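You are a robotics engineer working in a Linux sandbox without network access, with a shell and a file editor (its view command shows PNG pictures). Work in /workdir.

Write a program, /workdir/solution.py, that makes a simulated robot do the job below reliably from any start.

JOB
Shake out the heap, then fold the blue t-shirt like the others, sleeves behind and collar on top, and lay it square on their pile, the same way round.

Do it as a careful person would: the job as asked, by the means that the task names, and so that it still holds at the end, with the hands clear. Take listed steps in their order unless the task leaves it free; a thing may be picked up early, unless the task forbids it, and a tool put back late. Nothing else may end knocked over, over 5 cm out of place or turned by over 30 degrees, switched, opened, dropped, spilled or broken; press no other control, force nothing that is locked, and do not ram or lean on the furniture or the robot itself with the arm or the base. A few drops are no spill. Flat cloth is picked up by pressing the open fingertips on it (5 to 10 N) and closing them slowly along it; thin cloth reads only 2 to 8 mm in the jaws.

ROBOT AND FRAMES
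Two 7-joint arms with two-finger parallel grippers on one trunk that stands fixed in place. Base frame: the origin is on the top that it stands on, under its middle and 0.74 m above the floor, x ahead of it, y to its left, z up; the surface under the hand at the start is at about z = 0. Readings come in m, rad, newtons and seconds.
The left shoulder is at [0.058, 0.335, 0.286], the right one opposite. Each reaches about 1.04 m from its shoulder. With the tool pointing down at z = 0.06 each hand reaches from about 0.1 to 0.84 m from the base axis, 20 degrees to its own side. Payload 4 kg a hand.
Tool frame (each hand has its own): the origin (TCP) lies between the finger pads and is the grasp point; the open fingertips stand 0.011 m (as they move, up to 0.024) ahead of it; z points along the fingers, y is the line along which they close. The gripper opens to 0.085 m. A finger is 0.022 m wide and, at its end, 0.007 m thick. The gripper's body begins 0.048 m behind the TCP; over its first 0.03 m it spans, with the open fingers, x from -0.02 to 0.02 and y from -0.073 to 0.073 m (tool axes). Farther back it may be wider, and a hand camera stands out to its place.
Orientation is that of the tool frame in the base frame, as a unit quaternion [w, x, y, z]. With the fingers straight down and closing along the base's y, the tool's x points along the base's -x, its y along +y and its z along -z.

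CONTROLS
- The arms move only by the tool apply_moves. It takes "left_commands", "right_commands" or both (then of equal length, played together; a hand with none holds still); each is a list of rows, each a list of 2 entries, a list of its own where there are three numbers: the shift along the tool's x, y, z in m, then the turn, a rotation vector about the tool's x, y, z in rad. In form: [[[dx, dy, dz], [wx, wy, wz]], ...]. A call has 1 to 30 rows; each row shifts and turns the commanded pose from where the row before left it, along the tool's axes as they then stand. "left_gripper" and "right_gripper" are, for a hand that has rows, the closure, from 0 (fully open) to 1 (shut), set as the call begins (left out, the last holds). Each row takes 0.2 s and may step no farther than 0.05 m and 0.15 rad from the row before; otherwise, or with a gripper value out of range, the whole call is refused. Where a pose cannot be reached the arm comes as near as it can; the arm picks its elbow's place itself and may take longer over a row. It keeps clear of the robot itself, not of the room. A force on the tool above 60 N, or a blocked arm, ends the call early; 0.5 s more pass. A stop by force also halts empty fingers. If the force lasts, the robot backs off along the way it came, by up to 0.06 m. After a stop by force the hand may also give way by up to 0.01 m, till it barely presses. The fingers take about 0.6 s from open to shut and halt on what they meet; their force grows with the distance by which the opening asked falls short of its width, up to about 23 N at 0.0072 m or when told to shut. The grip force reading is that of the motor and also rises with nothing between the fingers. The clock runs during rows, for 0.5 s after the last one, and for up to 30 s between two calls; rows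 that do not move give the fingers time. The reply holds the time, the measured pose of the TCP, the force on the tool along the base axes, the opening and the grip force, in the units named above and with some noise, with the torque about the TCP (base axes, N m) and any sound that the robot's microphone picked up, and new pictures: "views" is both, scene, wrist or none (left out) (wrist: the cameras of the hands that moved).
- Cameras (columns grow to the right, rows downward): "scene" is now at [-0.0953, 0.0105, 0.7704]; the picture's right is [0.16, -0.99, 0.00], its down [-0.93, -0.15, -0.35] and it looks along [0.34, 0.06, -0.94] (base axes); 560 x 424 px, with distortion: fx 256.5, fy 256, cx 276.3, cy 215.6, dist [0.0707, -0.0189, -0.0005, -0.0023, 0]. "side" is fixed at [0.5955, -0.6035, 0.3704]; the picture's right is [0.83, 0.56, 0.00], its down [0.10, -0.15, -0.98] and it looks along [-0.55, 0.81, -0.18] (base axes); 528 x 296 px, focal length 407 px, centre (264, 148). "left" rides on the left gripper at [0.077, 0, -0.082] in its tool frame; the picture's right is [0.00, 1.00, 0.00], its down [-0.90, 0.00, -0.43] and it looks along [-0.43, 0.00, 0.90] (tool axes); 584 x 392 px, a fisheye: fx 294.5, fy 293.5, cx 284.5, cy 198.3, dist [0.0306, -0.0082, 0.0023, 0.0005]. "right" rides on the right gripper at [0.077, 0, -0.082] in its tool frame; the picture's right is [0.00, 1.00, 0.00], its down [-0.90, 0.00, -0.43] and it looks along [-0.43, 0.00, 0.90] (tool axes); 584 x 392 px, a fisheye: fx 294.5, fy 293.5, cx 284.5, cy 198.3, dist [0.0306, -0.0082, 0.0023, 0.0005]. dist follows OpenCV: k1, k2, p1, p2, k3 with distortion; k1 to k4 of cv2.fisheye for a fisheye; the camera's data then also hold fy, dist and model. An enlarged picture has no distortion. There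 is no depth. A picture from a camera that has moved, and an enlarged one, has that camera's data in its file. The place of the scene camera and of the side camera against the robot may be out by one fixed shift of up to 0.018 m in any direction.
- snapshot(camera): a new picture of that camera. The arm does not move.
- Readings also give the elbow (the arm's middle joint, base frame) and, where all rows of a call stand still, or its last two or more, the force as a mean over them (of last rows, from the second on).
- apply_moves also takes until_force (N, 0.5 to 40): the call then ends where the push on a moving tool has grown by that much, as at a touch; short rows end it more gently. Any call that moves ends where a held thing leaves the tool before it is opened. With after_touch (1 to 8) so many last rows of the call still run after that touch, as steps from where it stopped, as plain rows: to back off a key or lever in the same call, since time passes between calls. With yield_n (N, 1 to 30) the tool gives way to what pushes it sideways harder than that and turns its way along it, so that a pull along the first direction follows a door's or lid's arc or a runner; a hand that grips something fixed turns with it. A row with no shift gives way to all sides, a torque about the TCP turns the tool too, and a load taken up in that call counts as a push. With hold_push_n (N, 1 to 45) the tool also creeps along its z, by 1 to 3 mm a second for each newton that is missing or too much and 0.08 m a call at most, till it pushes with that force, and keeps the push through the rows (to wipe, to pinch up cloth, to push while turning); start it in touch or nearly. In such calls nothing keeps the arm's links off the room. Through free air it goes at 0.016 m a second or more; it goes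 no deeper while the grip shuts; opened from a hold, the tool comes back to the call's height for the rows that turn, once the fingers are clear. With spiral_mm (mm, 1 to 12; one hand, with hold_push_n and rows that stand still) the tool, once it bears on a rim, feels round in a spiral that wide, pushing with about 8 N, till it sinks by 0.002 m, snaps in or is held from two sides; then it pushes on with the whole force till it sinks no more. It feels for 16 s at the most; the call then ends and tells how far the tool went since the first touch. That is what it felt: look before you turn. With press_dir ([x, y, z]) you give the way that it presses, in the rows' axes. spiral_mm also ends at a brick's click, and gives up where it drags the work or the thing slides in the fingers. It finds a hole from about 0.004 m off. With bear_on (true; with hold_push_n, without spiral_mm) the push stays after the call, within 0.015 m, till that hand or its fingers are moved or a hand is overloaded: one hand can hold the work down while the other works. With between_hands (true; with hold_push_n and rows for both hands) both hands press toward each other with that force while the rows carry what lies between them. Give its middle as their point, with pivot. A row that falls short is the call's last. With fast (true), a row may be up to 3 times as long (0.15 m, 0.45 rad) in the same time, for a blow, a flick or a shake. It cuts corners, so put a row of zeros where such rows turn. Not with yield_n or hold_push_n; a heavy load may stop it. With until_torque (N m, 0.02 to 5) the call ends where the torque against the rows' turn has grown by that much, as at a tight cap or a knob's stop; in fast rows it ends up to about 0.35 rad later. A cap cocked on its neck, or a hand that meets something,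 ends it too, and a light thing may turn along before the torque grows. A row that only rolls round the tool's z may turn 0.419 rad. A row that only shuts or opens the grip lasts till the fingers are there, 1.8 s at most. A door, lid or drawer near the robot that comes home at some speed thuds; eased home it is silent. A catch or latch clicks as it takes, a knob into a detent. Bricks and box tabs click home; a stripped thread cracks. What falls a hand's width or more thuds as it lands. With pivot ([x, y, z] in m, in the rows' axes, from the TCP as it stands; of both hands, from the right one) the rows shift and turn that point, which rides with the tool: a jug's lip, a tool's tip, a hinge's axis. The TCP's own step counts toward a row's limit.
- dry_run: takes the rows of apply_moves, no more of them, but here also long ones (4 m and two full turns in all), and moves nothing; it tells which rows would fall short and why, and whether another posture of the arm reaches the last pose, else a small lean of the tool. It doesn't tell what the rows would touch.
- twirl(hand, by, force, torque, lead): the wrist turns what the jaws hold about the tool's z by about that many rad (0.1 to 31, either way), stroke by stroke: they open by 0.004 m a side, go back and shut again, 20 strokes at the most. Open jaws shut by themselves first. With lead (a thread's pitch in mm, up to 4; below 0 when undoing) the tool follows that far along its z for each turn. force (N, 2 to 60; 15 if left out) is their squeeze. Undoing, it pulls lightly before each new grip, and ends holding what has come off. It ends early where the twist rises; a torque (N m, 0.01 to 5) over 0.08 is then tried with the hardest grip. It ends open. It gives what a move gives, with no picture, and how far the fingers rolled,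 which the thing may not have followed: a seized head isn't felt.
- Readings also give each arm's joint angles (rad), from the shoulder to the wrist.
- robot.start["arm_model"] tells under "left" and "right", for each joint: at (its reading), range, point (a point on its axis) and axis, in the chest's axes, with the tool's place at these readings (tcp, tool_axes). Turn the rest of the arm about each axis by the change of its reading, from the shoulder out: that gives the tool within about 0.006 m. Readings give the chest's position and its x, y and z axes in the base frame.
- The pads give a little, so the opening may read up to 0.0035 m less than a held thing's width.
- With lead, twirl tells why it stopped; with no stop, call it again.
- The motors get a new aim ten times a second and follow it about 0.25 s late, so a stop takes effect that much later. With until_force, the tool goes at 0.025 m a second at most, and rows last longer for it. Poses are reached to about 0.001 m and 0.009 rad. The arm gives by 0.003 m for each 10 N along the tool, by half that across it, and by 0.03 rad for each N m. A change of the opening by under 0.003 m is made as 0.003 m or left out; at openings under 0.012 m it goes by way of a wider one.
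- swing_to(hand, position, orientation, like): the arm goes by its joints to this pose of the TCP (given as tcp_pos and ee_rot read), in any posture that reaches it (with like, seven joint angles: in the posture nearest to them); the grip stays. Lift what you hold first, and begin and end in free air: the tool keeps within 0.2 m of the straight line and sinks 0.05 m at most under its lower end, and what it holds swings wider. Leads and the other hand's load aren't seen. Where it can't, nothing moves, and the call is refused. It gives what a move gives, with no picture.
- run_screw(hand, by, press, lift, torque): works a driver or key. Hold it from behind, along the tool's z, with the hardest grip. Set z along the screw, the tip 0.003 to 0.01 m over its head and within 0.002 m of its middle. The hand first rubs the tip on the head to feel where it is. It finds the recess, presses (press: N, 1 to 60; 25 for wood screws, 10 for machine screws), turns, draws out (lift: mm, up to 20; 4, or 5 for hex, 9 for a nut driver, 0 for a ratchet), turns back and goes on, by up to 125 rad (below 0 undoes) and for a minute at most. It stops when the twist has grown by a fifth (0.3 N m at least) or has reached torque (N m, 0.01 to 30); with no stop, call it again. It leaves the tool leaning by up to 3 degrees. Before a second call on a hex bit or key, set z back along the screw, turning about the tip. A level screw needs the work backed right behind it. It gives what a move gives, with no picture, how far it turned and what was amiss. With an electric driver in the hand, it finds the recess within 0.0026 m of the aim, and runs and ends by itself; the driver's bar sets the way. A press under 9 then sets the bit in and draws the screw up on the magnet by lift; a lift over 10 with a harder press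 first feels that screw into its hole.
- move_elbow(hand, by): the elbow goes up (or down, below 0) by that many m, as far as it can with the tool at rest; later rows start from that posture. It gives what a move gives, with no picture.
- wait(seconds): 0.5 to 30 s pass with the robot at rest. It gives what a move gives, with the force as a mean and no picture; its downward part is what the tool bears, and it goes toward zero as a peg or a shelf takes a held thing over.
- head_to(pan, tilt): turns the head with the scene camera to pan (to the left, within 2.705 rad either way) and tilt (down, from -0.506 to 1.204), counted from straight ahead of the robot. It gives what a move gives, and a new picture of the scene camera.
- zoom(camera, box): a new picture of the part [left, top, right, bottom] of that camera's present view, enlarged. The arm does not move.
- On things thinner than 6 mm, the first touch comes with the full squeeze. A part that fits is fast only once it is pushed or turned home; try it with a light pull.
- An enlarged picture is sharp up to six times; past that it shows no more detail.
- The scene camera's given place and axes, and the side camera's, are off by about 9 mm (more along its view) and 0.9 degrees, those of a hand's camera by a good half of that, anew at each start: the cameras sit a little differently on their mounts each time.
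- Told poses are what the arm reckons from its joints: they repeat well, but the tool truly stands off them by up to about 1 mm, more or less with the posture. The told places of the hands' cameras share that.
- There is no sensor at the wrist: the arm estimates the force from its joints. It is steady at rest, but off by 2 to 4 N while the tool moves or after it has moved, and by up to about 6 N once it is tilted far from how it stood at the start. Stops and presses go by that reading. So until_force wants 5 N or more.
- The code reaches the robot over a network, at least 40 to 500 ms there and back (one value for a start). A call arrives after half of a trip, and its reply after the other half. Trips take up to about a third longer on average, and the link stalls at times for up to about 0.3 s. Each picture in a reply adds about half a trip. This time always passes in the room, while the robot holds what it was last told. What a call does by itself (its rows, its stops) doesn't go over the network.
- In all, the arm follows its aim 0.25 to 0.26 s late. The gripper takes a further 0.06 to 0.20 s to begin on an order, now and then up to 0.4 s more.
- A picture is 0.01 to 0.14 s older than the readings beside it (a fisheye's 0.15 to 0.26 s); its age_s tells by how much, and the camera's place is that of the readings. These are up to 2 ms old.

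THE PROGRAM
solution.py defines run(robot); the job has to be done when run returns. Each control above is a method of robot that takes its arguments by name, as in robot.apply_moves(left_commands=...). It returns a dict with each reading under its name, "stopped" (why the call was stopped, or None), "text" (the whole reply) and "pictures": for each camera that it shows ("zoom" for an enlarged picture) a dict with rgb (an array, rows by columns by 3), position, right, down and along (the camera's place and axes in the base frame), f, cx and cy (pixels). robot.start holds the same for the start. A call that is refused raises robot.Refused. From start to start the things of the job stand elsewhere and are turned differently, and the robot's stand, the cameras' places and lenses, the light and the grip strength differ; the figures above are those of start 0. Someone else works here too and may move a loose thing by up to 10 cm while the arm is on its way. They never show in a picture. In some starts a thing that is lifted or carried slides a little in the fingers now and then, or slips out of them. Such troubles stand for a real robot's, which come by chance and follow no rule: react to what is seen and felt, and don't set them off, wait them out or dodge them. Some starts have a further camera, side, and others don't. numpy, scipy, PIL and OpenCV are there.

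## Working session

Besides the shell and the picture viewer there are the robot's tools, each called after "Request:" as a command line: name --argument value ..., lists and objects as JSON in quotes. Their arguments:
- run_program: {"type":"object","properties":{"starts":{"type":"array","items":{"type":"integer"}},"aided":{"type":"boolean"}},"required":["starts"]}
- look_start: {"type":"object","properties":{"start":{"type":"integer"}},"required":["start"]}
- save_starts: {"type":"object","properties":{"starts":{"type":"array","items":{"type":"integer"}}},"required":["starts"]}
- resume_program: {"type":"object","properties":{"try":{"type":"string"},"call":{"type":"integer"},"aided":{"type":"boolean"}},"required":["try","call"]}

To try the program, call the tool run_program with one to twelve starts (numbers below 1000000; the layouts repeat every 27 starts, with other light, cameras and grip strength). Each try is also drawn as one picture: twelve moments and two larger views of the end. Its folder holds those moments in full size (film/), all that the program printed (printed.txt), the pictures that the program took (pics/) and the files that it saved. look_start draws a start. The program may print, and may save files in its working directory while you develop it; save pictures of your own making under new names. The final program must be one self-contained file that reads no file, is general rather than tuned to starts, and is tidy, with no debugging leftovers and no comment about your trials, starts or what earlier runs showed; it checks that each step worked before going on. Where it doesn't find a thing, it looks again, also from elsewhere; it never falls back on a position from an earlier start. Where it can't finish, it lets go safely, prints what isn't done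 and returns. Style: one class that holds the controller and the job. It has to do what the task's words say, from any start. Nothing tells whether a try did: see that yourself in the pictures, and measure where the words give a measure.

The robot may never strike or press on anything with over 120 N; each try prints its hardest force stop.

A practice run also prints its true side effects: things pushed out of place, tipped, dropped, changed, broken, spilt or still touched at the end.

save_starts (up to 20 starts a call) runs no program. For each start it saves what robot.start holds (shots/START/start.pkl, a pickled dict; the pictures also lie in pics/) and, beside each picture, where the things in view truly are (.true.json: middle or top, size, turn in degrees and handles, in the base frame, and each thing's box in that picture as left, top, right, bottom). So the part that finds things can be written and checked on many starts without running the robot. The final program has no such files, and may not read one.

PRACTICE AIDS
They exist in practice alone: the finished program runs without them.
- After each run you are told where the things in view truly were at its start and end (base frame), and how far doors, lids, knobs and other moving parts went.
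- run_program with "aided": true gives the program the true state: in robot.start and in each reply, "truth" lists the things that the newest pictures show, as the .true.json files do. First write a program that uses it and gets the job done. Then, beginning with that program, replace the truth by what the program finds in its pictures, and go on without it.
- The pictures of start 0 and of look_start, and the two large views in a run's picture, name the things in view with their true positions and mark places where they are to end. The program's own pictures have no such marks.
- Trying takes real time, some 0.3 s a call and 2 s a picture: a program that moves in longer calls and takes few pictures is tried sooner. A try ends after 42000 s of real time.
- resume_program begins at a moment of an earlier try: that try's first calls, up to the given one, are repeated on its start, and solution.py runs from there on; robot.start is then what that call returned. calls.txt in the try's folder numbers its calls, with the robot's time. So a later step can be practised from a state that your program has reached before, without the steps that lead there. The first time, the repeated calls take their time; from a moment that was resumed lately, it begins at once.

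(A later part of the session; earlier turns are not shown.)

```bash
cd /workdir; for s in 0 4 21 19 11 6 13 23 26 9 14 3; do echo "== $s"; grep "BASIN\|SETBACK" runs/013_start$s/log.txt | cut -c1-110 | awk 'NR>1' | paste -sd'|' | sed 's/  BASIN //g; s/, 0.043\]//g' | cut -c1-900; done; grep -h "^table" runs/013_start{0,4,21,19}/log.txt | cut -c1-700
```

```text
== 0
scene 0.3 0.0357 [0.519 0.057] 132 ([0.519, 0.055, -48.0)|left 0.008 0.0402 [0.519 0.053] 131 ([0.519, 0.055, -48.0)|left 0.12 0.0402 [0.519 0.053] 131 ([0.519, 0.055, -48.0)|scene 0.008 0.0361 [0.52  0.057] 132 ([0.519, 0.055, -48.0)|scene 0.12 0.0361 [0.52  0.057] 132 ([0.519, 0.055, -48.0)|  SETBACK an arm fell short|left 0.008 0.0163 [0.148 0.516] 44 ([0.141, 0.524, -45.0)|left 0.12 0.0187 [0.172 0.54 ] 44 ([0.141, 0.524, -45.0)|scene 0.008 0.0286 [0.145 0.521] 134 ([0.141, 0.524, -45.0)|scene 0.12 0.0286 [0.145 0.521] 134 ([0.141, 0.524, -45.0)|scene 0.008 0.0369 [0.519 0.055] 132 ([0.518, 0.054, -48.0)|scene 0.12 0.0369 [0.519 0.055] 132 ([0.518, 0.054, -48.0)
== 4
scene 0.3 0.0415 [ 0.561 -0.028] 138 ([0.563, -0.027, -42.0)|left 0.008 0.0420 [ 0.561 -0.029] 138 ([0.563, -0.027, -42.0)|left 0.12 0.0420 [ 0.561 -0.029] 138 ([0.563, -0.027, -42.0)|scene 0.008 0.0388 [ 0.56  -0.028] 138 ([0.563, -0.027, -42.0)|scene 0.12 0.0388 [ 0.56  -0.028] 138 ([0.563, -0.027, -42.0)|  SETBACK stopped in row 1 (left hand): the arm was blocked (arm near the other arm); the commanded pose is no|  SETBACK an arm fell short|left 0.008 0.0288 [0.213 0.444] 136 ([0.215, 0.445, -44.0)|left 0.12 0.0288 [0.213 0.444] 136 ([0.215, 0.445, -44.0)|scene 0.008 0.0323 [0.216 0.444] 135 ([0.215, 0.445, -44.0)|scene 0.12 0.0323 [0.216 0.444] 135 ([0.215, 0.445, -44.0)|scene 0.008 0.0418 [ 0.557 -0.031] 138 ([0.559, -0.03, -42.0)|scene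 0.12 0.0418 [ 0.557 -0.031] 138 ([0.559, -0.03, -42.0)
== 21
scene 0.3 0.0406 [ 0.571 -0.022] 132 ([0.57, -0.024, -48.0)|left 0.008 0.0357 [ 0.568 -0.026] 131 ([0.57, -0.024, -48.0)|left 0.12 0.0357 [ 0.568 -0.026] 131 ([0.57, -0.024, -48.0)|scene 0.008 0.0395 [ 0.57  -0.022] 133 ([0.57, -0.024, -48.0)|scene 0.12 0.0395 [ 0.57  -0.022] 133 ([0.57, -0.024, -48.0)|left 0.008 0.0297 [0.221 0.447] 136 ([0.221, 0.447, -44.0)|left 0.12 0.0297 [0.221 0.447] 136 ([0.221, 0.447, -44.0)|scene 0.008 0.0311 [0.224 0.447] 135 ([0.221, 0.447, -44.0)|scene 0.12 0.0310 [0.224 0.447] 135 ([0.221, 0.447, -44.0)|scene 0.008 0.0393 [ 0.57  -0.022] 134 ([0.57, -0.025, -48.0)|scene 0.12 0.0393 [ 0.57  -0.022] 134 ([0.57, -0.025, -48.0)
== 19
scene 0.3 0.0405 [0.529 0.24 ] 10 ([0.526, 0.241, 10.0)|right 0.008 0.0408 [0.526 0.238] 10 ([0.526, 0.241, 10.0)|right 0.12 0.0408 [0.526 0.238] 10 ([0.526, 0.241, 10.0)|scene 0.008 0.0321 [0.528 0.237] 10 ([0.526, 0.241, 10.0)|scene 0.12 0.0321 [0.528 0.237] 10 ([0.526, 0.241, 10.0)|  SETBACK stopped in row 6 (left hand): the arm was blocked (arm near the robot's body); the commanded pose is|  SETBACK stopped in row 3 (left hand): the arm was blocked (arm near the robot's body); the commanded pose is|right 0.008 0.0456 [ 0.649 -0.359] 0 ([0.65, -0.357, 0.0)|right 0.12 0.0456 [ 0.649 -0.359] 0 ([0.65, -0.357, 0.0)|scene 0.008 0.0327 [ 0.655 -0.357] 1 ([0.65, -0.357, 0.0)|scene 0.12 0.0327 [ 0.655 -0.357] 1 ([0.65, -0.357, 0.0)|scene 0.008 0.0415 [0.532 0.239] 10 ([0.53, 0.242, 10.0)|scene 0.12 0.0415 [0.532 0.239] 10 ([0.53, 0.242, 10.0)
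== 11
scene 0.3 0.0418 [ 0.506 -0.023] 136 ([0.507, -0.021, -44.0)|right 0.008 0.0225 [ 0.506 -0.018] 140 ([0.507, -0.021, -44.0)|right 0.12 0.0225 [ 0.506 -0.018] 140 ([0.507, -0.021, -44.0)|scene 0.008 0.0308 [ 0.507 -0.022] 137 ([0.507, -0.021, -44.0)|scene 0.12 0.0308 [ 0.507 -0.022] 137 ([0.507, -0.021, -44.0)|right 0.008 0.0376 [ 0.295 -0.403] 0 ([0.296, -0.404, 0.0)|right 0.12 0.0376 [ 0.295 -0.403] 0 ([0.296, -0.404, 0.0)|scene 0.008 0.0375 [ 0.295 -0.403] 0 ([0.296, -0.404, 0.0)|scene 0.12 0.0375 [ 0.295 -0.403] 0 ([0.296, -0.404, 0.0)|scene 0.008 0.0403 [ 0.506 -0.021] 136 ([0.507, -0.02, -44.0)|scene 0.12 0.0403 [ 0.506 -0.021] 136 ([0.507, -0.02, -44.0)
== 6
scene 0.3 0.0419 [ 0.514 -0.249] 144 ([0.512, -0.25, -35.0)|right 0.008 0.0387 [ 0.508 -0.251] 144 ([0.512, -0.25, -35.0)|right 0.12 0.0387 [ 0.508 -0.251] 144 ([0.512, -0.25, -35.0)|scene 0.008 0.0438 [ 0.515 -0.249] 144 ([0.512, -0.25, -35.0)|scene 0.12 0.0438 [ 0.515 -0.249] 144 ([0.512, -0.25, -35.0)|right 0.008 0.0366 [ 0.157 -0.746] 134 ([0.159, -0.745, -46.0)|right 0.12 0.0366 [ 0.157 -0.746] 134 ([0.159, -0.745, -46.0)|scene 0.008 0.0135 [ 0.157 -0.746] 134 ([0.159, -0.745, -46.0)|scene 0.12 0.0156 [ 0.176 -0.726] 134 ([0.159, -0.745, -46.0)|scene 0.008 0.0461 [ 0.516 -0.245] 144 ([0.513, -0.247, -36.0)|scene 0.12 0.0461 [ 0.516 -0.245] 144 ([0.513, -0.247, -36.0)
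== 13
scene 0.3 0.0447 [ 0.503 -0.187] 122 ([0.501, -0.187, -58.0)|right 0.008 0.0396 [ 0.498 -0.189] 123 ([0.501, -0.187, -58.0)|right 0.12 0.0396 [ 0.498 -0.189] 123 ([0.501, -0.187, -58.0)|scene 0.008 0.0458 [ 0.503 -0.185] 123 ([0.501, -0.187, -58.0)|scene 0.12 0.0458 [ 0.503 -0.185] 123 ([0.501, -0.187, -58.0)|right 0.008 0.0462 [ 0.194 -0.704] 135 ([0.195, -0.702, -45.0)|right 0.12 0.0462 [ 0.194 -0.704] 135 ([0.195, -0.702, -45.0)|scene 0.008 0.0152 [ 0.208 -0.684] 126 ([0.195, -0.702, -45.0)|scene 0.12 0.0158 [ 0.208 -0.686] 128 ([0.195, -0.702, -45.0)|scene 0.008 0.0465 [ 0.501 -0.185] 123 ([0.498, -0.186, -57.0)|scene 0.12 0.0465 [ 0.501 -0.185] 123 ([0.498, -0.186, -57.0)
== 23
scene 0.3 0.0384 [ 0.614 -0.04 ] 135 ([0.614, -0.037, -46.0)|left 0.008 0.0366 [ 0.612 -0.039] 134 ([0.614, -0.037, -46.0)|left 0.12 0.0366 [ 0.612 -0.039] 134 ([0.614, -0.037, -46.0)|scene 0.008 0.0361 [ 0.614 -0.038] 136 ([0.614, -0.037, -46.0)|scene 0.12 0.0361 [ 0.614 -0.038] 136 ([0.614, -0.037, -46.0)|left 0.008 0.0266 [0.239 0.424] 133 ([0.237, 0.428, -45.0)|left 0.12 0.0266 [0.239 0.424] 133 ([0.237, 0.428, -45.0)|scene 0.008 0.0336 [0.239 0.427] 134 ([0.237, 0.428, -45.0)|scene 0.12 0.0336 [0.239 0.427] 134 ([0.237, 0.428, -45.0)|scene 0.008 0.0369 [ 0.611 -0.044] 136 ([0.612, -0.042, -45.0)|scene 0.12 0.0369 [ 0.611 -0.044] 136 ([0.612, -0.042, -45.0)
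== 26
scene 0.3 0.0421 [ 0.547 -0.203] 136 ([0.542, -0.204, -44.0)|right 0.008 0.0333 [ 0.545 -0.206] 137 ([0.542, -0.204, -44.0)|right 0.12 0.0333 [ 0.545 -0.206] 137 ([0.542, -0.204, -44.0)|scene 0.008 0.0338 [ 0.548 -0.203] 136 ([0.542, -0.204, -44.0)|scene 0.12 0.0338 [ 0.548 -0.203] 136 ([0.542, -0.204, -44.0)|right 0.008 0.0328 [ 0.217 -0.692] 134 ([0.219, -0.691, -45.0)|right 0.12 0.0328 [ 0.217 -0.692] 134 ([0.219, -0.691, -45.0)|scene 0.008 0.0244 [ 0.217 -0.689] 135 ([0.219, -0.691, -45.0)|scene 0.12 0.0244 [ 0.217 -0.689] 135 ([0.219, -0.691, -45.0)|scene 0.008 0.0466 [ 0.552 -0.199] 136 ([0.547, -0.199, -44.0)|scene 0.12 0.0466 [ 0.552 -0.199] 136 ([0.547, -0.199, -44.0)
== 9
scene 0.3 0.0443 [ 0.579 -0.195] 126 ([0.58, -0.195, -54.0)|right 0.008 0.0313 [ 0.579 -0.196] 126 ([0.58, -0.195, -54.0)|right 0.12 0.0313 [ 0.579 -0.196] 126 ([0.58, -0.195, -54.0)|scene 0.008 0.0286 [ 0.581 -0.195] 128 ([0.58, -0.195, -54.0)|scene 0.12 0.0286 [ 0.581 -0.195] 128 ([0.58, -0.195, -54.0)|right 0.008 0.0379 [ 0.239 -0.673] 136 ([0.24, -0.672, -45.0)|right 0.12 0.0379 [ 0.239 -0.673] 136 ([0.24, -0.672, -45.0)|scene 0.008 0.0233 [ 0.24  -0.672] 135 ([0.24, -0.672, -45.0)|scene 0.12 0.0233 [ 0.24  -0.672] 135 ([0.24, -0.672, -45.0)|scene 0.008 0.0438 [ 0.579 -0.194] 127 ([0.581, -0.194, -54.0)|scene 0.12 0.0438 [ 0.579 -0.194] 127 ([0.581, -0.194, -54.0)
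== 14
scene 0.3 0.0436 [ 0.588 -0.059] 134 ([0.588, -0.06, -47.0)|right 0.008 0.0403 [ 0.587 -0.061] 133 ([0.588, -0.06, -47.0)|right 0.12 0.0403 [ 0.587 -0.061] 133 ([0.588, -0.06, -47.0)|scene 0.008 0.0430 [ 0.588 -0.06 ] 134 ([0.588, -0.06, -47.0)|scene 0.12 0.0430 [ 0.588 -0.06 ] 134 ([0.588, -0.06, -47.0)|right 0.008 0.0449 [ 0.254 -0.519] 136 ([0.256, -0.518, -44.0)|right 0.12 0.0449 [ 0.254 -0.519] 136 ([0.256, -0.518, -44.0)|scene 0.008 0.0341 [ 0.258 -0.517] 136 ([0.256, -0.518, -44.0)|scene 0.12 0.0258 [ 0.211 -0.473] 136 ([0.256, -0.518, -44.0)|scene 0.008 0.0439 [ 0.585 -0.057] 134 ([0.585, -0.058, -46.0)|scene 0.12 0.0439 [ 0.585 -0.057] 134 ([0.585, -0.058, -46.0)
== 3
scene 0.3 0.0375 [ 0.527 -0.187] 144 ([0.529, -0.187, -36.0)|right 0.008 0.0319 [ 0.531 -0.189] 146 ([0.529, -0.187, -36.0)|right 0.12 0.0319 [ 0.531 -0.189] 146 ([0.529, -0.187, -36.0)|scene 0.008 0.0343 [ 0.528 -0.187] 146 ([0.529, -0.187, -36.0)|scene 0.12 0.0343 [ 0.528 -0.187] 146 ([0.529, -0.187, -36.0)|right 0.008 0.0389 [ 0.219 -0.696] 136 ([0.22, -0.695, -45.0)|right 0.12 0.0389 [ 0.219 -0.696] 136 ([0.22, -0.695, -45.0)|scene 0.008 0.0242 [ 0.224 -0.691] 136 ([0.22, -0.695, -45.0)|scene 0.12 0.0242 [ 0.224 -0.691] 136 ([0.22, -0.695, -45.0)|scene 0.008 0.0390 [ 0.528 -0.187] 144 ([0.531, -0.187, -36.0)|scene 0.12 0.0390 [ 0.528 -0.187] 144 ([0.531, -0.187, -36.0)
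table namespace(centre=array([0.02908474, 0.15909903]), angle=np.float64(0.7853981633974483), half=array([0.399, 0.6  ]), height=0.0) pile namespace(centre=array([-0.15719634,  0.42375575]), angle=np.float64(0.2530727415391776), half=array([0.108  , 0.08775]), height=0.04) None
table namespace(centre=array([0.09407028, 0.08861076]), angle=np.float64(0.7941248096574199), half=array([0.402, 0.6  ]), height=0.0) pile namespace(centre=array([-0.10517969,  0.44402235]), angle=np.float64(0.2705260340591211), half=array([0.10875, 0.08775]), height=0.04) None
table namespace(centre=array([0.10041548, 0.09078753]), angle=np.float64(0.7941248096574199), half=array([0.402, 0.597]), height=0.0) pile namespace(centre=array([-0.09957273,  0.45611188]), angle=np.float64(1.1606439525762289), half=array([0.10875, 0.08625]), height=0.04) None
table namespace(centre=array([ 0.108, -0.018]), angle=np.float64(0.0), half=array([0.6  , 0.402]), height=0.0) pile namespace(centre=array([-0.21105166,  0.1214864 ]), angle=np.float64(1.9809487010135642), half=array([0.1095, 0.0855]), height=0.04) None
```

```bash
cd /workdir; for s in 0 4 19; do echo "===== $s"; awk '/stacking_plan/{p=1} p' runs/013_start$s/log.txt | grep -v "BASIN\|^     T" | sed -E 's/ F \[[^]]*\] gap [0-9.]+ [0-9.]+//; s/clock.*real [0-9/]+//' | cut -c1-230 | awk '/basin_plan/{exit} 1' | grep -v "^     | [a-z]*_" | head -120; done > /tmp/f.txt; wc /tmp/f.txt; awk '/===== 19/{p=1} p' /tmp/f.txt | head -70
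```

```text
  323  3777 24474 /tmp/f.txt
===== 19
  PLAN cost 147 strain 57.3 handicap 0 stacking_plan of 2 4.1s clear {'llean': '11@15', 'lyaw': '6@17', 'rlean': '44@16', 'rroll': '4@17', 'rlim': '10@16', 'arms': '7@16', 'smooth': 50}
[0, 5, 6, 7, 10, 11, 15, 17, 19, 21, 22, 23, 24, 25, 26, 27, 28, 29, 32, 34, 36, 43] 9
38 apply_moves[1] trial<run<<module>  
     l tip [0.3291, 0.5404, 0.2296] yaw/lean [6.44, 0.05, -0.04] [-0.3, 0.2, 0.3, 1.9, 0.0, 1.1, -2.7]
     r tip [0.3289, -0.5388, 0.2294] yaw/lean [4.13, 0.05, 0.05] [-0.5, 0.1, 0.1, 1.9, 0.1, 1.1, 1.6]
39 swing_to[] swing<trial<run  
     l tip [0.5047, 0.1995, 0.2802] yaw/lean [2.38, -0.46, -0.19] [1.2, 0.2, 0.8, 1.8, 0.3, 0.9, 0.1]
40 swing_to[] swing<trial<run  
     r tip [0.5943, 0.0939, 0.2801] yaw/lean [2.27, -0.16, -0.25] [0.4, 0.8, -0.7, 0.8, 0.5, 1.3, -1.7]
41 apply_moves[29] follow<follow<trial  
     l tip [-0.3176, 0.2042, 0.2822] yaw/lean [3.35, 0.21, -0.16] [2.1, 0.2, -0.7, 1.7, -0.1, 1.1, -2.9]
     r tip [-0.1903, 0.2609, 0.2849] yaw/lean [3.46, 0.45, -0.24] [1.3, 0.8, -1.1, 1.2, 0.4, 1.0, -1.8]
  MISS 0.006 drift 0.11 {'left': [2.1, 0.2, -0.6, 1.7, -0.2, 1.1, -2.9], 'right': [1.2, 0.8, -1.1, 1.3, 0.5, 1.0, -1.8]}
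42 head_to[] turn_head<trial<run  
43 snapshot[] picture<turn_head<trial  
44 apply_moves[2] follow<follow<trial  
     l tip [-0.3224, 0.2047, 0.2382] yaw/lean [3.39, 0.16, -0.2] [2.1, 0.3, -0.6, 1.8, -0.1, 1.1, -3.0]
     r tip [-0.1956, 0.26, 0.2378] yaw/lean [3.52, 0.38, -0.25] [1.3, 0.8, -1.0, 1.3, 0.5, 0.9, -1.8]
45 apply_moves[7] follow<follow<trial  
     l tip [-0.2801, 0.1076, 0.1457] yaw/lean [3.51, 0.07, -0.24] [2.1, 0.5, -0.5, 1.7, -0.0, 1.0, -2.8]
     r tip [-0.1526, 0.1625, 0.1458] yaw/lean [3.55, 0.23, -0.1] [1.3, 0.7, -0.9, 1.6, 0.5, 0.9, -1.9]
46 apply_moves[7] follow<follow<trial  
     l tip [-0.2379, 0.0116, 0.0575] yaw/lean [3.54, 0.08, -0.07] [2.0, 0.6, -0.3, 1.8, 0.1, 0.7, -2.8]
     r tip [-0.1102, 0.0649, 0.0585] yaw/lean [3.57, 0.14, 0.19] [1.3, 0.9, -0.9, 1.7, 0.5, 1.0, -1.9]
47 apply_moves[6] follow<follow<let_go  STOP stopped in row 6 (left hand): the arm was blocked (arm near the robot's body); the commanded pose is now the measured one
     l tip [-0.2341, 0.0031, 0.0606] yaw/lean [3.57, 0.17, -0.13] [2.4, 0.6, 0.4, 1.9, -0.6, 0.8, -2.0]
     r tip [-0.1058, 0.0569, 0.0608] yaw/lean [3.57, 0.06, 0.41] [1.5, 0.9, -0.6, 1.5, 0.3, 1.2, -1.7]
     | stops so far: 1
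FAILED stopped in row 6 (left hand): the arm was blocked (arm near the robot's body); the commanded pose is now the measured one
48 apply_moves[22] retrace<trial<run  
     l tip [-0.1525, 0.1945, 0.2796] yaw/lean [2.91, 0.06, -0.14] [2.6, -0.1, 0.2, 2.0, -0.1, 1.3, -2.1]
     r tip [-0.0179, 0.1793, 0.2795] yaw/lean [3.06, 0.23, -0.01] [1.2, 0.6, -0.7, 1.2, 0.1, 1.4, -1.9]
     | stops so far: 1
49 apply_moves[21] retrace<trial<run  
     l tip [0.5043, 0.1993, 0.2797] yaw/lean [2.37, -0.45, -0.19] [2.7, -0.7, 1.5, 1.9, 1.2, 1.5, -0.6]
     r tip [0.5929, 0.0938, 0.2796] yaw/lean [2.27, -0.15, -0.25] [0.5, 0.8, -0.4, 0.9, 0.2, 1.3, -1.6]
     | stops so far: 1
  SETBACK stopped in row 6 (left hand): the arm was blocked (arm near the robot's body); the commanded pose is now the measured one
50 apply_moves[2] park<park<trial  
     l tip [0.5049, 0.1989, 0.28] yaw/lean [2.38, -0.46, -0.19] [2.7, -0.7, 1.5, 1.9, 1.2, 1.5, -0.6]
     | stops so far: 1
51 apply_moves[2] park<park<trial  
     r tip [0.5923, 0.0939, 0.2799] yaw/lean [2.27, -0.15, -0.25] [0.5, 0.7, -0.4, 0.9, 0.2, 1.3, -1.6]
     | stops so far: 1
52 swing_to[] swing<park<park  
     l tip [0.3311, 0.539, 0.2297] yaw/lean [3.32, 0.0, -0.01] [-0.6, 0.1, 0.0, 1.9, 0.0, 1.1, 0.5]
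     | stops so far: 1
53 swing_to[] swing<park<park  
     r tip [0.3313, -0.5386, 0.2299] yaw/lean [0.94, -0.0, 0.0] [-0.6, 0.1, 0.1, 1.9, -0.0, 1.1, -1.5]
     | stops so far: 1
  PLAN cost 141 strain 63.3 handicap 0 stacking_plan of 4 3.6s clear {'llean': '10@17', 'lbody': '4@18', 'rlean': '43@18', 'rlim': '9@18', 'arms': '8@18', 'smooth': 47}
[0, 6, 7, 8, 11, 12, 13, 14, 15, 17, 19, 21, 22, 23, 24, 25, 26, 27, 28, 29, 32, 34, 36, 37, 38, 45] 11
54 apply_moves[1] trial<run<<module>  
     l tip [0.3311, 0.539, 0.2299] yaw/lean [3.32, -0.0, -0.01] [-0.6, 0.1, 0.0, 1.9, 0.0, 1.1, 0.5]
     r tip [0.3313, -0.5386, 0.2298] yaw/lean [0.94, -0.0, 0.0] [-0.6, 0.1, 0.1, 1.9, -0.0, 1.1, -1.5]
     | stops so far: 1
55 swing_to[] swing<trial<run  
     l tip [0.267, 0.1396, 0.2797] yaw/lean [0.58, -0.21, -0.0] [1.4, -0.2, 0.4, 2.0, 0.3, 1.2, 1.4]
     | stops so far: 1
56 swing_to[] swing<trial<run  
     r tip [0.3826, 0.2171, 0.2801] yaw/lean [3.6, -0.08, -0.2] [0.8, 0.7, -0.6, 1.0, 0.4, 1.3, -0.8]
     | stops so far: 1
57 apply_moves[27] follow<follow<trial  
     l tip [-0.3165, 0.2041, 0.2805] yaw/lean [0.21, 0.25, -0.05] [2.1, 0.1, -0.6, 1.8, -0.1, 1.0, 0.2]
     r tip [-0.1916, 0.2562, 0.2802] yaw/lean [3.51, 0.24, -0.37] [1.5, 0.6, -0.7, 1.3, 0.4, 0.9, -1.9]
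     | stops so far: 1
58 snapshot[] picture<turn_head<trial  
59 apply_moves[2] follow<follow<trial  
     l tip [-0.3221, 0.2056, 0.2375] yaw/lean [0.3, 0.19, -0.13] [2.1, 0.2, -0.6, 1.8, -0.1, 1.0, 0.1]
```

```bash
awk '/===== 19/{p=1} p' /tmp/f.txt | grep -v "stops so far" | sed -n 64,85p; echo; awk '/===== 19/{p=0} /===== 4/{p=1} p' /tmp/f.txt | grep -v "stops so far" | head -110
```

```text
61 apply_moves[7] follow<follow<trial  
     l tip [-0.2382, 0.009, 0.0587] yaw/lean [0.4, 0.08, -0.07] [2.0, 0.6, -0.3, 1.8, 0.1, 0.7, 0.4]
     r tip [-0.1115, 0.0668, 0.0573] yaw/lean [3.57, 0.03, 0.19] [1.5, 0.8, -0.6, 1.7, 0.4, 1.0, -1.9]
62 apply_moves[6] follow<follow<let_go  
     l tip [-0.2344, -0.0005, 0.0636] yaw/lean [0.43, 0.21, -0.14] [2.4, 0.6, 0.4, 1.9, -0.7, 0.9, 1.2]
     r tip [-0.1053, 0.053, 0.0614] yaw/lean [3.56, -0.0, 0.57] [1.6, 1.0, -0.6, 1.3, 0.3, 1.5, -1.8]
     | left hand out of reach, approached as far as the arm can: row 6 (row 6: the arm would meet the other arm; short by 0.004 m and 0.052 rad)
63 apply_moves[7] follow<follow<let_go  STOP stopped in row 3 (left hand): the arm was blocked (arm near the robot's body); the commanded pose is now the measured one
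     l tip [-0.2345, -0.0004, 0.0636] yaw/lean [0.43, 0.21, -0.14] [2.4, 0.6, 0.4, 1.9, -0.7, 0.9, 1.2]
     r tip [-0.1057, 0.0531, 0.0615] yaw/lean [3.56, -0.01, 0.56] [1.6, 1.0, -0.6, 1.3, 0.2, 1.5, -1.8]
FAILED stopped in row 3 (left hand): the arm was blocked (arm near the robot's body); the commanded pose is now the measured one
64 apply_moves[21] retrace<trial<run  
     l tip [-0.1961, 0.1975, 0.2799] yaw/lean [-0.06, 0.13, -0.03] [2.6, -0.1, 0.0, 2.0, -0.1, 1.2, 0.7]
     r tip [-0.0586, 0.1989, 0.2811] yaw/lean [3.18, 0.06, -0.17] [1.5, 0.5, -0.5, 1.3, 0.2, 1.2, -1.9]
65 apply_moves[21] retrace<trial<run  
     l tip [0.2671, 0.1402, 0.2802] yaw/lean [0.58, -0.21, -0.0] [2.1, -0.3, 0.9, 2.1, 0.5, 1.3, 1.2]
     r tip [0.381, 0.2161, 0.2809] yaw/lean [3.59, -0.08, -0.19] [0.8, 0.7, -0.5, 1.0, 0.3, 1.3, -0.8]
  SETBACK stopped in row 3 (left hand): the arm was blocked (arm near the robot's body); the commanded pose is now the measured one
66 apply_moves[2] park<park<trial  
     l tip [0.2671, 0.1401, 0.2803] yaw/lean [0.58, -0.21, -0.0] [2.1, -0.3, 0.9, 2.1, 0.5, 1.3, 1.2]
67 apply_moves[2] park<park<trial  
     r tip [0.3811, 0.2161, 0.2806] yaw/lean [3.59, -0.08, -0.19] [0.8, 0.7, -0.5, 1.0, 0.3, 1.3, -0.8]

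===== 4
  PLAN cost 182 strain 51.0 handicap 0 stacking_plan of 4 7.9s clear {'lpos': '7@14', 'llean': '11@18', 'rpos': '43@14', 'rlean': '36@19', 'ryaw': '7@13', 'rroll': '4@1', 'arms': '10@14', 'smooth': 45}
[0, 6, 7, 8, 11, 12, 13, 14, 15, 17, 19, 21, 24, 25, 26, 27, 28, 29, 30, 31, 32, 34, 36, 38, 40, 41, 42, 49] 12
37 apply_moves[1] trial<run<<module>  
     l tip [0.3303, 0.5401, 0.2289] yaw/lean [2.34, -0.14, -0.12] [-0.8, 0.0, -0.1, 2.1, 0.0, 0.9, 1.4]
     r tip [0.3299, -0.5404, 0.2312] yaw/lean [-0.21, 0.08, 0.07] [-0.1, 0.2, 0.5, 1.9, 0.0, 1.1, -2.7]
38 swing_to[] swing<trial<run  
     l tip [0.2426, 0.127, 0.2791] yaw/lean [0.55, -0.25, -0.11] [1.6, -0.1, 0.4, 2.0, 0.3, 1.3, 1.3]
39 swing_to[] swing<trial<run  
     r tip [0.3573, 0.2046, 0.2802] yaw/lean [6.7, -0.08, -0.08] [1.0, 0.7, -0.2, 0.9, 0.2, 1.5, 2.4]
40 apply_moves[18] follow<follow<trial  
     l tip [-0.0635, 0.1893, 0.2815] yaw/lean [-0.45, -0.11, -0.14] [2.0, -0.1, -0.2, 2.0, -0.0, 1.4, 1.4]
     r tip [0.0668, 0.1378, 0.2797] yaw/lean [5.78, 0.1, 0.07] [1.4, 0.5, -0.2, 1.3, -0.0, 1.5, 1.1]
41 apply_moves[18] follow<follow<trial  
     l tip [-0.0477, 0.5528, 0.2848] yaw/lean [4.96, 0.02, -0.0] [2.7, -0.4, -1.0, 2.0, -0.3, 1.4, 0.8]
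     r tip [-0.0146, 0.4204, 0.2815] yaw/lean [5.19, -0.09, -0.58] [1.8, 0.7, 0.1, 1.1, 0.2, 0.8, 0.3]
42 head_to[] turn_head<trial<run  
43 snapshot[] picture<turn_head<trial  
44 apply_moves[6] follow<follow<trial  
     l tip [-0.032, 0.5463, 0.2468] yaw/lean [5.07, -0.01, -0.04] [2.7, -0.4, -1.0, 2.1, -0.4, 1.3, 0.8]
     r tip [-0.013, 0.417, 0.2585] yaw/lean [5.53, -0.13, -0.6] [1.8, 0.7, 0.0, 1.1, 0.3, 0.8, 0.5]
     | right hand out of reach, approached as far as the arm can: row 5 (row 5: the arm would meet the other arm; short by 0.005 m and 0.07 rad)
  MISS 0.012 drift 0.22 {'left': [2.9, -0.3, -1.0, 2.1, -0.3, 1.2, 0.6], 'right': [1.8, 0.7, -0.0, 1.2, 0.4, 0.7, 0.6]}
45 apply_moves[9] follow<follow<trial  
     l tip [-0.0353, 0.5456, 0.2437] yaw/lean [5.06, -0.01, -0.04] [2.7, -0.4, -1.0, 2.1, -0.4, 1.3, 0.8]
     r tip [-0.0127, 0.4172, 0.2583] yaw/lean [5.53, -0.13, -0.6] [1.8, 0.7, 0.0, 1.1, 0.3, 0.8, 0.5]
     | right hand out of reach, approached as far as the arm can: row 1 (row 1: the arm would meet the other arm; short by 0.007 m and 0.087 rad)
46 apply_moves[8] follow<follow<trial  STOP stopped in row 1 (left hand): the arm was blocked (arm near the other arm); the commanded pose is now the measured one
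     l tip [-0.0353, 0.5456, 0.2439] yaw/lean [5.06, -0.01, -0.04] [2.7, -0.4, -1.0, 2.1, -0.4, 1.3, 0.8]
     r tip [-0.0128, 0.4171, 0.2582] yaw/lean [5.53, -0.13, -0.6] [1.8, 0.7, 0.0, 1.1, 0.3, 0.8, 0.5]
     | left hand out of reach, approached as far as the arm can: row 1 (row 1: the arm would meet the other arm; short by 0.013 m and 0.017 rad)
     | right hand out of reach, approached as far as the arm can: row 1 (row 1: the arm would meet the other arm; short by 0.013 m and 0.035 rad)
FAILED stopped in row 1 (left hand): the arm was blocked (arm near the other arm); the commanded pose is now the measured one
47 apply_moves[9] retrace<trial<run  
     l tip [-0.0321, 0.5458, 0.2415] yaw/lean [5.07, -0.02, -0.05] [2.7, -0.4, -1.0, 2.1, -0.4, 1.3, 0.8]
     r tip [-0.0127, 0.4171, 0.2584] yaw/lean [5.53, -0.13, -0.6] [1.8, 0.7, 0.0, 1.1, 0.3, 0.8, 0.5]
     | right hand out of reach, approached as far as the arm can: row 1 (row 1: the arm would meet the other arm; short by 0.006 m and 0.087 rad)
48 apply_moves[10] retrace<trial<run  
     l tip [-0.1272, 0.4312, 0.2801] yaw/lean [5.15, 0.0, 0.16] [2.5, -0.3, -1.0, 2.0, -0.1, 1.4, 0.8]
     r tip [-0.0703, 0.3084, 0.2807] yaw/lean [5.03, 0.04, -0.32] [1.8, 0.6, 0.0, 1.1, 0.0, 1.1, 0.1]
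49 apply_moves[10] retrace<trial<run  
     l tip [-0.1006, 0.2295, 0.2803] yaw/lean [-0.57, -0.17, -0.08] [2.0, -0.1, -0.5, 2.0, -0.0, 1.5, 1.2]
     r tip [0.0164, 0.162, 0.28] yaw/lean [5.68, 0.08, 0.05] [1.5, 0.5, -0.2, 1.2, -0.0, 1.5, 0.9]
50 apply_moves[10] retrace<trial<run  
     l tip [0.1265, 0.1667, 0.2807] yaw/lean [-0.23, -0.14, -0.22] [1.6, -0.2, 0.1, 2.0, 0.2, 1.5, 1.8]
     r tip [0.2535, 0.1215, 0.2804] yaw/lean [5.83, 0.04, 0.06] [1.1, 0.5, -0.1, 1.2, 0.0, 1.5, 1.5]
51 apply_moves[10] retrace<trial<run  
     l tip [0.2437, 0.128, 0.28] yaw/lean [0.55, -0.25, -0.12] [1.4, -0.1, 0.2, 2.0, 0.3, 1.3, 1.3]
     r tip [0.3567, 0.2051, 0.2798] yaw/lean [6.71, -0.09, -0.08] [1.0, 0.7, -0.3, 0.9, 0.2, 1.5, 2.4]
  SETBACK stopped in row 1 (left hand): the arm was blocked (arm near the other arm); the commanded pose is now the measured one
52 apply_moves[2] park<park<trial  
     l tip [0.2438, 0.1278, 0.2801] yaw/lean [0.55, -0.25, -0.11] [1.4, -0.1, 0.2, 2.0, 0.3, 1.3, 1.3]
53 apply_moves[2] park<park<trial  
     r tip [0.3565, 0.2051, 0.2803] yaw/lean [6.71, -0.09, -0.08] [1.0, 0.7, -0.3, 0.9, 0.2, 1.4, 2.4]
54 swing_to[] swing<park<park  
     l tip [0.3311, 0.5386, 0.2303] yaw/lean [2.05, -0.0, 0.0] [-0.6, 0.1, 0.1, 1.9, -0.0, 1.1, 1.8]
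55 swing_to[] swing<park<park  
     r tip [0.3306, -0.5388, 0.2297] yaw/lean [4.98, -0.0, 0.0] [-0.6, 0.1, 0.1, 1.9, -0.0, 1.1, 2.5]
  PLAN cost 301 strain 123.5 handicap 0 stacking_plan of 2 2.6s clear {'lpos': '22@11', 'llean': '10@17', 'rpos': '92@11', 'rlean': '47@17', 'ryaw': '6@11', 'rroll': '5@12', 'rsteep': '8@11', 'rbody': '5@12', 'arms': '11@11', 'smo
[0, 5, 6, 7, 10, 11, 15, 17, 19, 21, 24, 25, 26, 27, 28, 29, 30, 31, 32, 34, 36, 38, 40, 47] 10
56 apply_moves[1] trial<run<<module>  
     l tip [0.3311, 0.5387, 0.2302] yaw/lean [2.05, -0.0, 0.0] [-0.6, 0.1, 0.1, 1.9, -0.0, 1.1, 1.8]
     r tip [0.3307, -0.5388, 0.2296] yaw/lean [4.98, -0.0, 0.0] [-0.6, 0.1, 0.1, 1.9, -0.0, 1.1, 2.5]
57 swing_to[] swing<trial<run  
     l tip [0.4797, 0.1487, 0.28] yaw/lean [2.37, -0.48, -0.12] [1.3, 0.2, 0.7, 1.9, 0.4, 0.9, 0.0]
58 swing_to[] swing<trial<run  
     r tip [0.5681, 0.0441, 0.2799] yaw/lean [2.28, -0.15, -0.16] [0.6, 0.6, -0.1, 1.0, 0.0, 1.3, -1.5]
59 apply_moves[18] follow<follow<trial  
     l tip [-0.0629, 0.1903, 0.2774] yaw/lean [2.63, -0.06, -0.07] [1.8, -0.2, -0.4, 2.0, -0.1, 1.4, -1.6]
     r tip [0.0672, 0.1408, 0.281] yaw/lean [2.72, 0.16, 0.06] [1.3, 0.5, -0.3, 1.3, -0.0, 1.5, -2.0]
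60 apply_moves[17] follow<follow<trial  
     l tip [-0.0695, 0.5091, 0.283] yaw/lean [8.22, -0.03, -0.01] [2.6, -0.4, -0.9, 2.0, -0.4, 1.4, -2.2]
     r tip [-0.0382, 0.3718, 0.2933] yaw/lean [2.17, -0.13, -0.54] [1.8, 0.6, -0.0, 1.1, 0.3, 0.9, -2.9]
61 snapshot[] picture<turn_head<trial  
62 apply_moves[9] follow<follow<trial  
     l tip [-0.0435, 0.5124, 0.2719] yaw/lean [8.11, -0.1, -0.04] [2.7, -0.4, -0.9, 2.1, -0.4, 1.4, -2.1]
     r tip [-0.0135, 0.3717, 0.2845] yaw/lean [2.24, -0.11, -0.63] [1.8, 0.5, -0.0, 1.3, 0.4, 0.7, -2.8]
     | right hand out of reach, approached as far as the arm can: row 2 (row 2: the arm would meet the other arm; short by 0.017 m and 0.07 rad)
63 apply_moves[8] follow<follow<trial  
     l tip [-0.0316, 0.5136, 0.2673] yaw/lean [8.06, -0.13, -0.05] [2.7, -0.4, -0.9, 2.1, -0.4, 1.4, -2.1]
     r tip [-0.0133, 0.3717, 0.2847] yaw/lean [2.24, -0.11, -0.63] [1.8, 0.5, -0.0, 1.3, 0.4, 0.7, -2.8]
     | right hand out of reach, approached as far as the arm can: row 1 (row 1: the arm would meet the other arm; short by 0.022 m and 0.087 rad)
64 apply_moves[8] follow<follow<trial  
     l tip [-0.0212, 0.5148, 0.264] yaw/lean [8.02, -0.16, -0.06] [2.7, -0.4, -0.9, 2.1, -0.4, 1.4, -2.1]
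     r tip [-0.0124, 0.3722, 0.2833] yaw/lean [2.25, -0.1, -0.62] [1.7, 0.5, -0.1, 1.3, 0.4, 0.7, -2.8]
     | right hand out of reach, approached as far as the arm can: row 1 (row 1: the arm would meet the other arm; short by 0.02 m and 0.087 rad)
FAILED an arm fell short
65 apply_moves[10] retrace<trial<run  
     l tip [-0.1638, 0.3911, 0.2792] yaw/lean [8.49, -0.01, 0.15] [2.2, -0.3, -1.1, 2.0, -0.1, 1.3, -2.3]
     r tip [-0.096, 0.2722, 0.2783] yaw/lean [2.16, 0.08, -0.2] [1.7, 0.6, -0.2, 1.1, 0.1, 1.3, -2.8]
66 apply_moves[10] retrace<trial<run  
     l tip [-0.0644, 0.1908, 0.28] yaw/lean [2.64, -0.06, -0.07] [1.8, -0.2, -0.4, 2.0, -0.1, 1.4, -1.6]
     r tip [0.0664, 0.1402, 0.2792] yaw/lean [2.72, 0.15, 0.05] [1.3, 0.5, -0.3, 1.3, -0.0, 1.5, -2.0]
67 apply_moves[9] retrace<trial<run  
     l tip [0.1999, 0.168, 0.2802] yaw/lean [2.57, -0.19, -0.09] [1.6, -0.3, 0.3, 2.1, 0.3, 1.3, -0.8]
     r tip [0.3142, 0.089, 0.2803] yaw/lean [2.52, 0.11, 0.01] [0.8, 0.5, -0.2, 1.2, 0.0, 1.5, -1.7]
68 apply_moves[9] retrace<trial<run  
     l tip [0.4788, 0.1494, 0.2812] yaw/lean [2.37, -0.48, -0.13] [1.4, 0.2, 0.8, 1.9, 0.4, 0.9, 0.0]
     r tip [0.5684, 0.042, 0.2806] yaw/lean [2.27, -0.16, -0.17] [0.6, 0.6, -0.1, 1.0, 0.0, 1.3, -1.5]
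```

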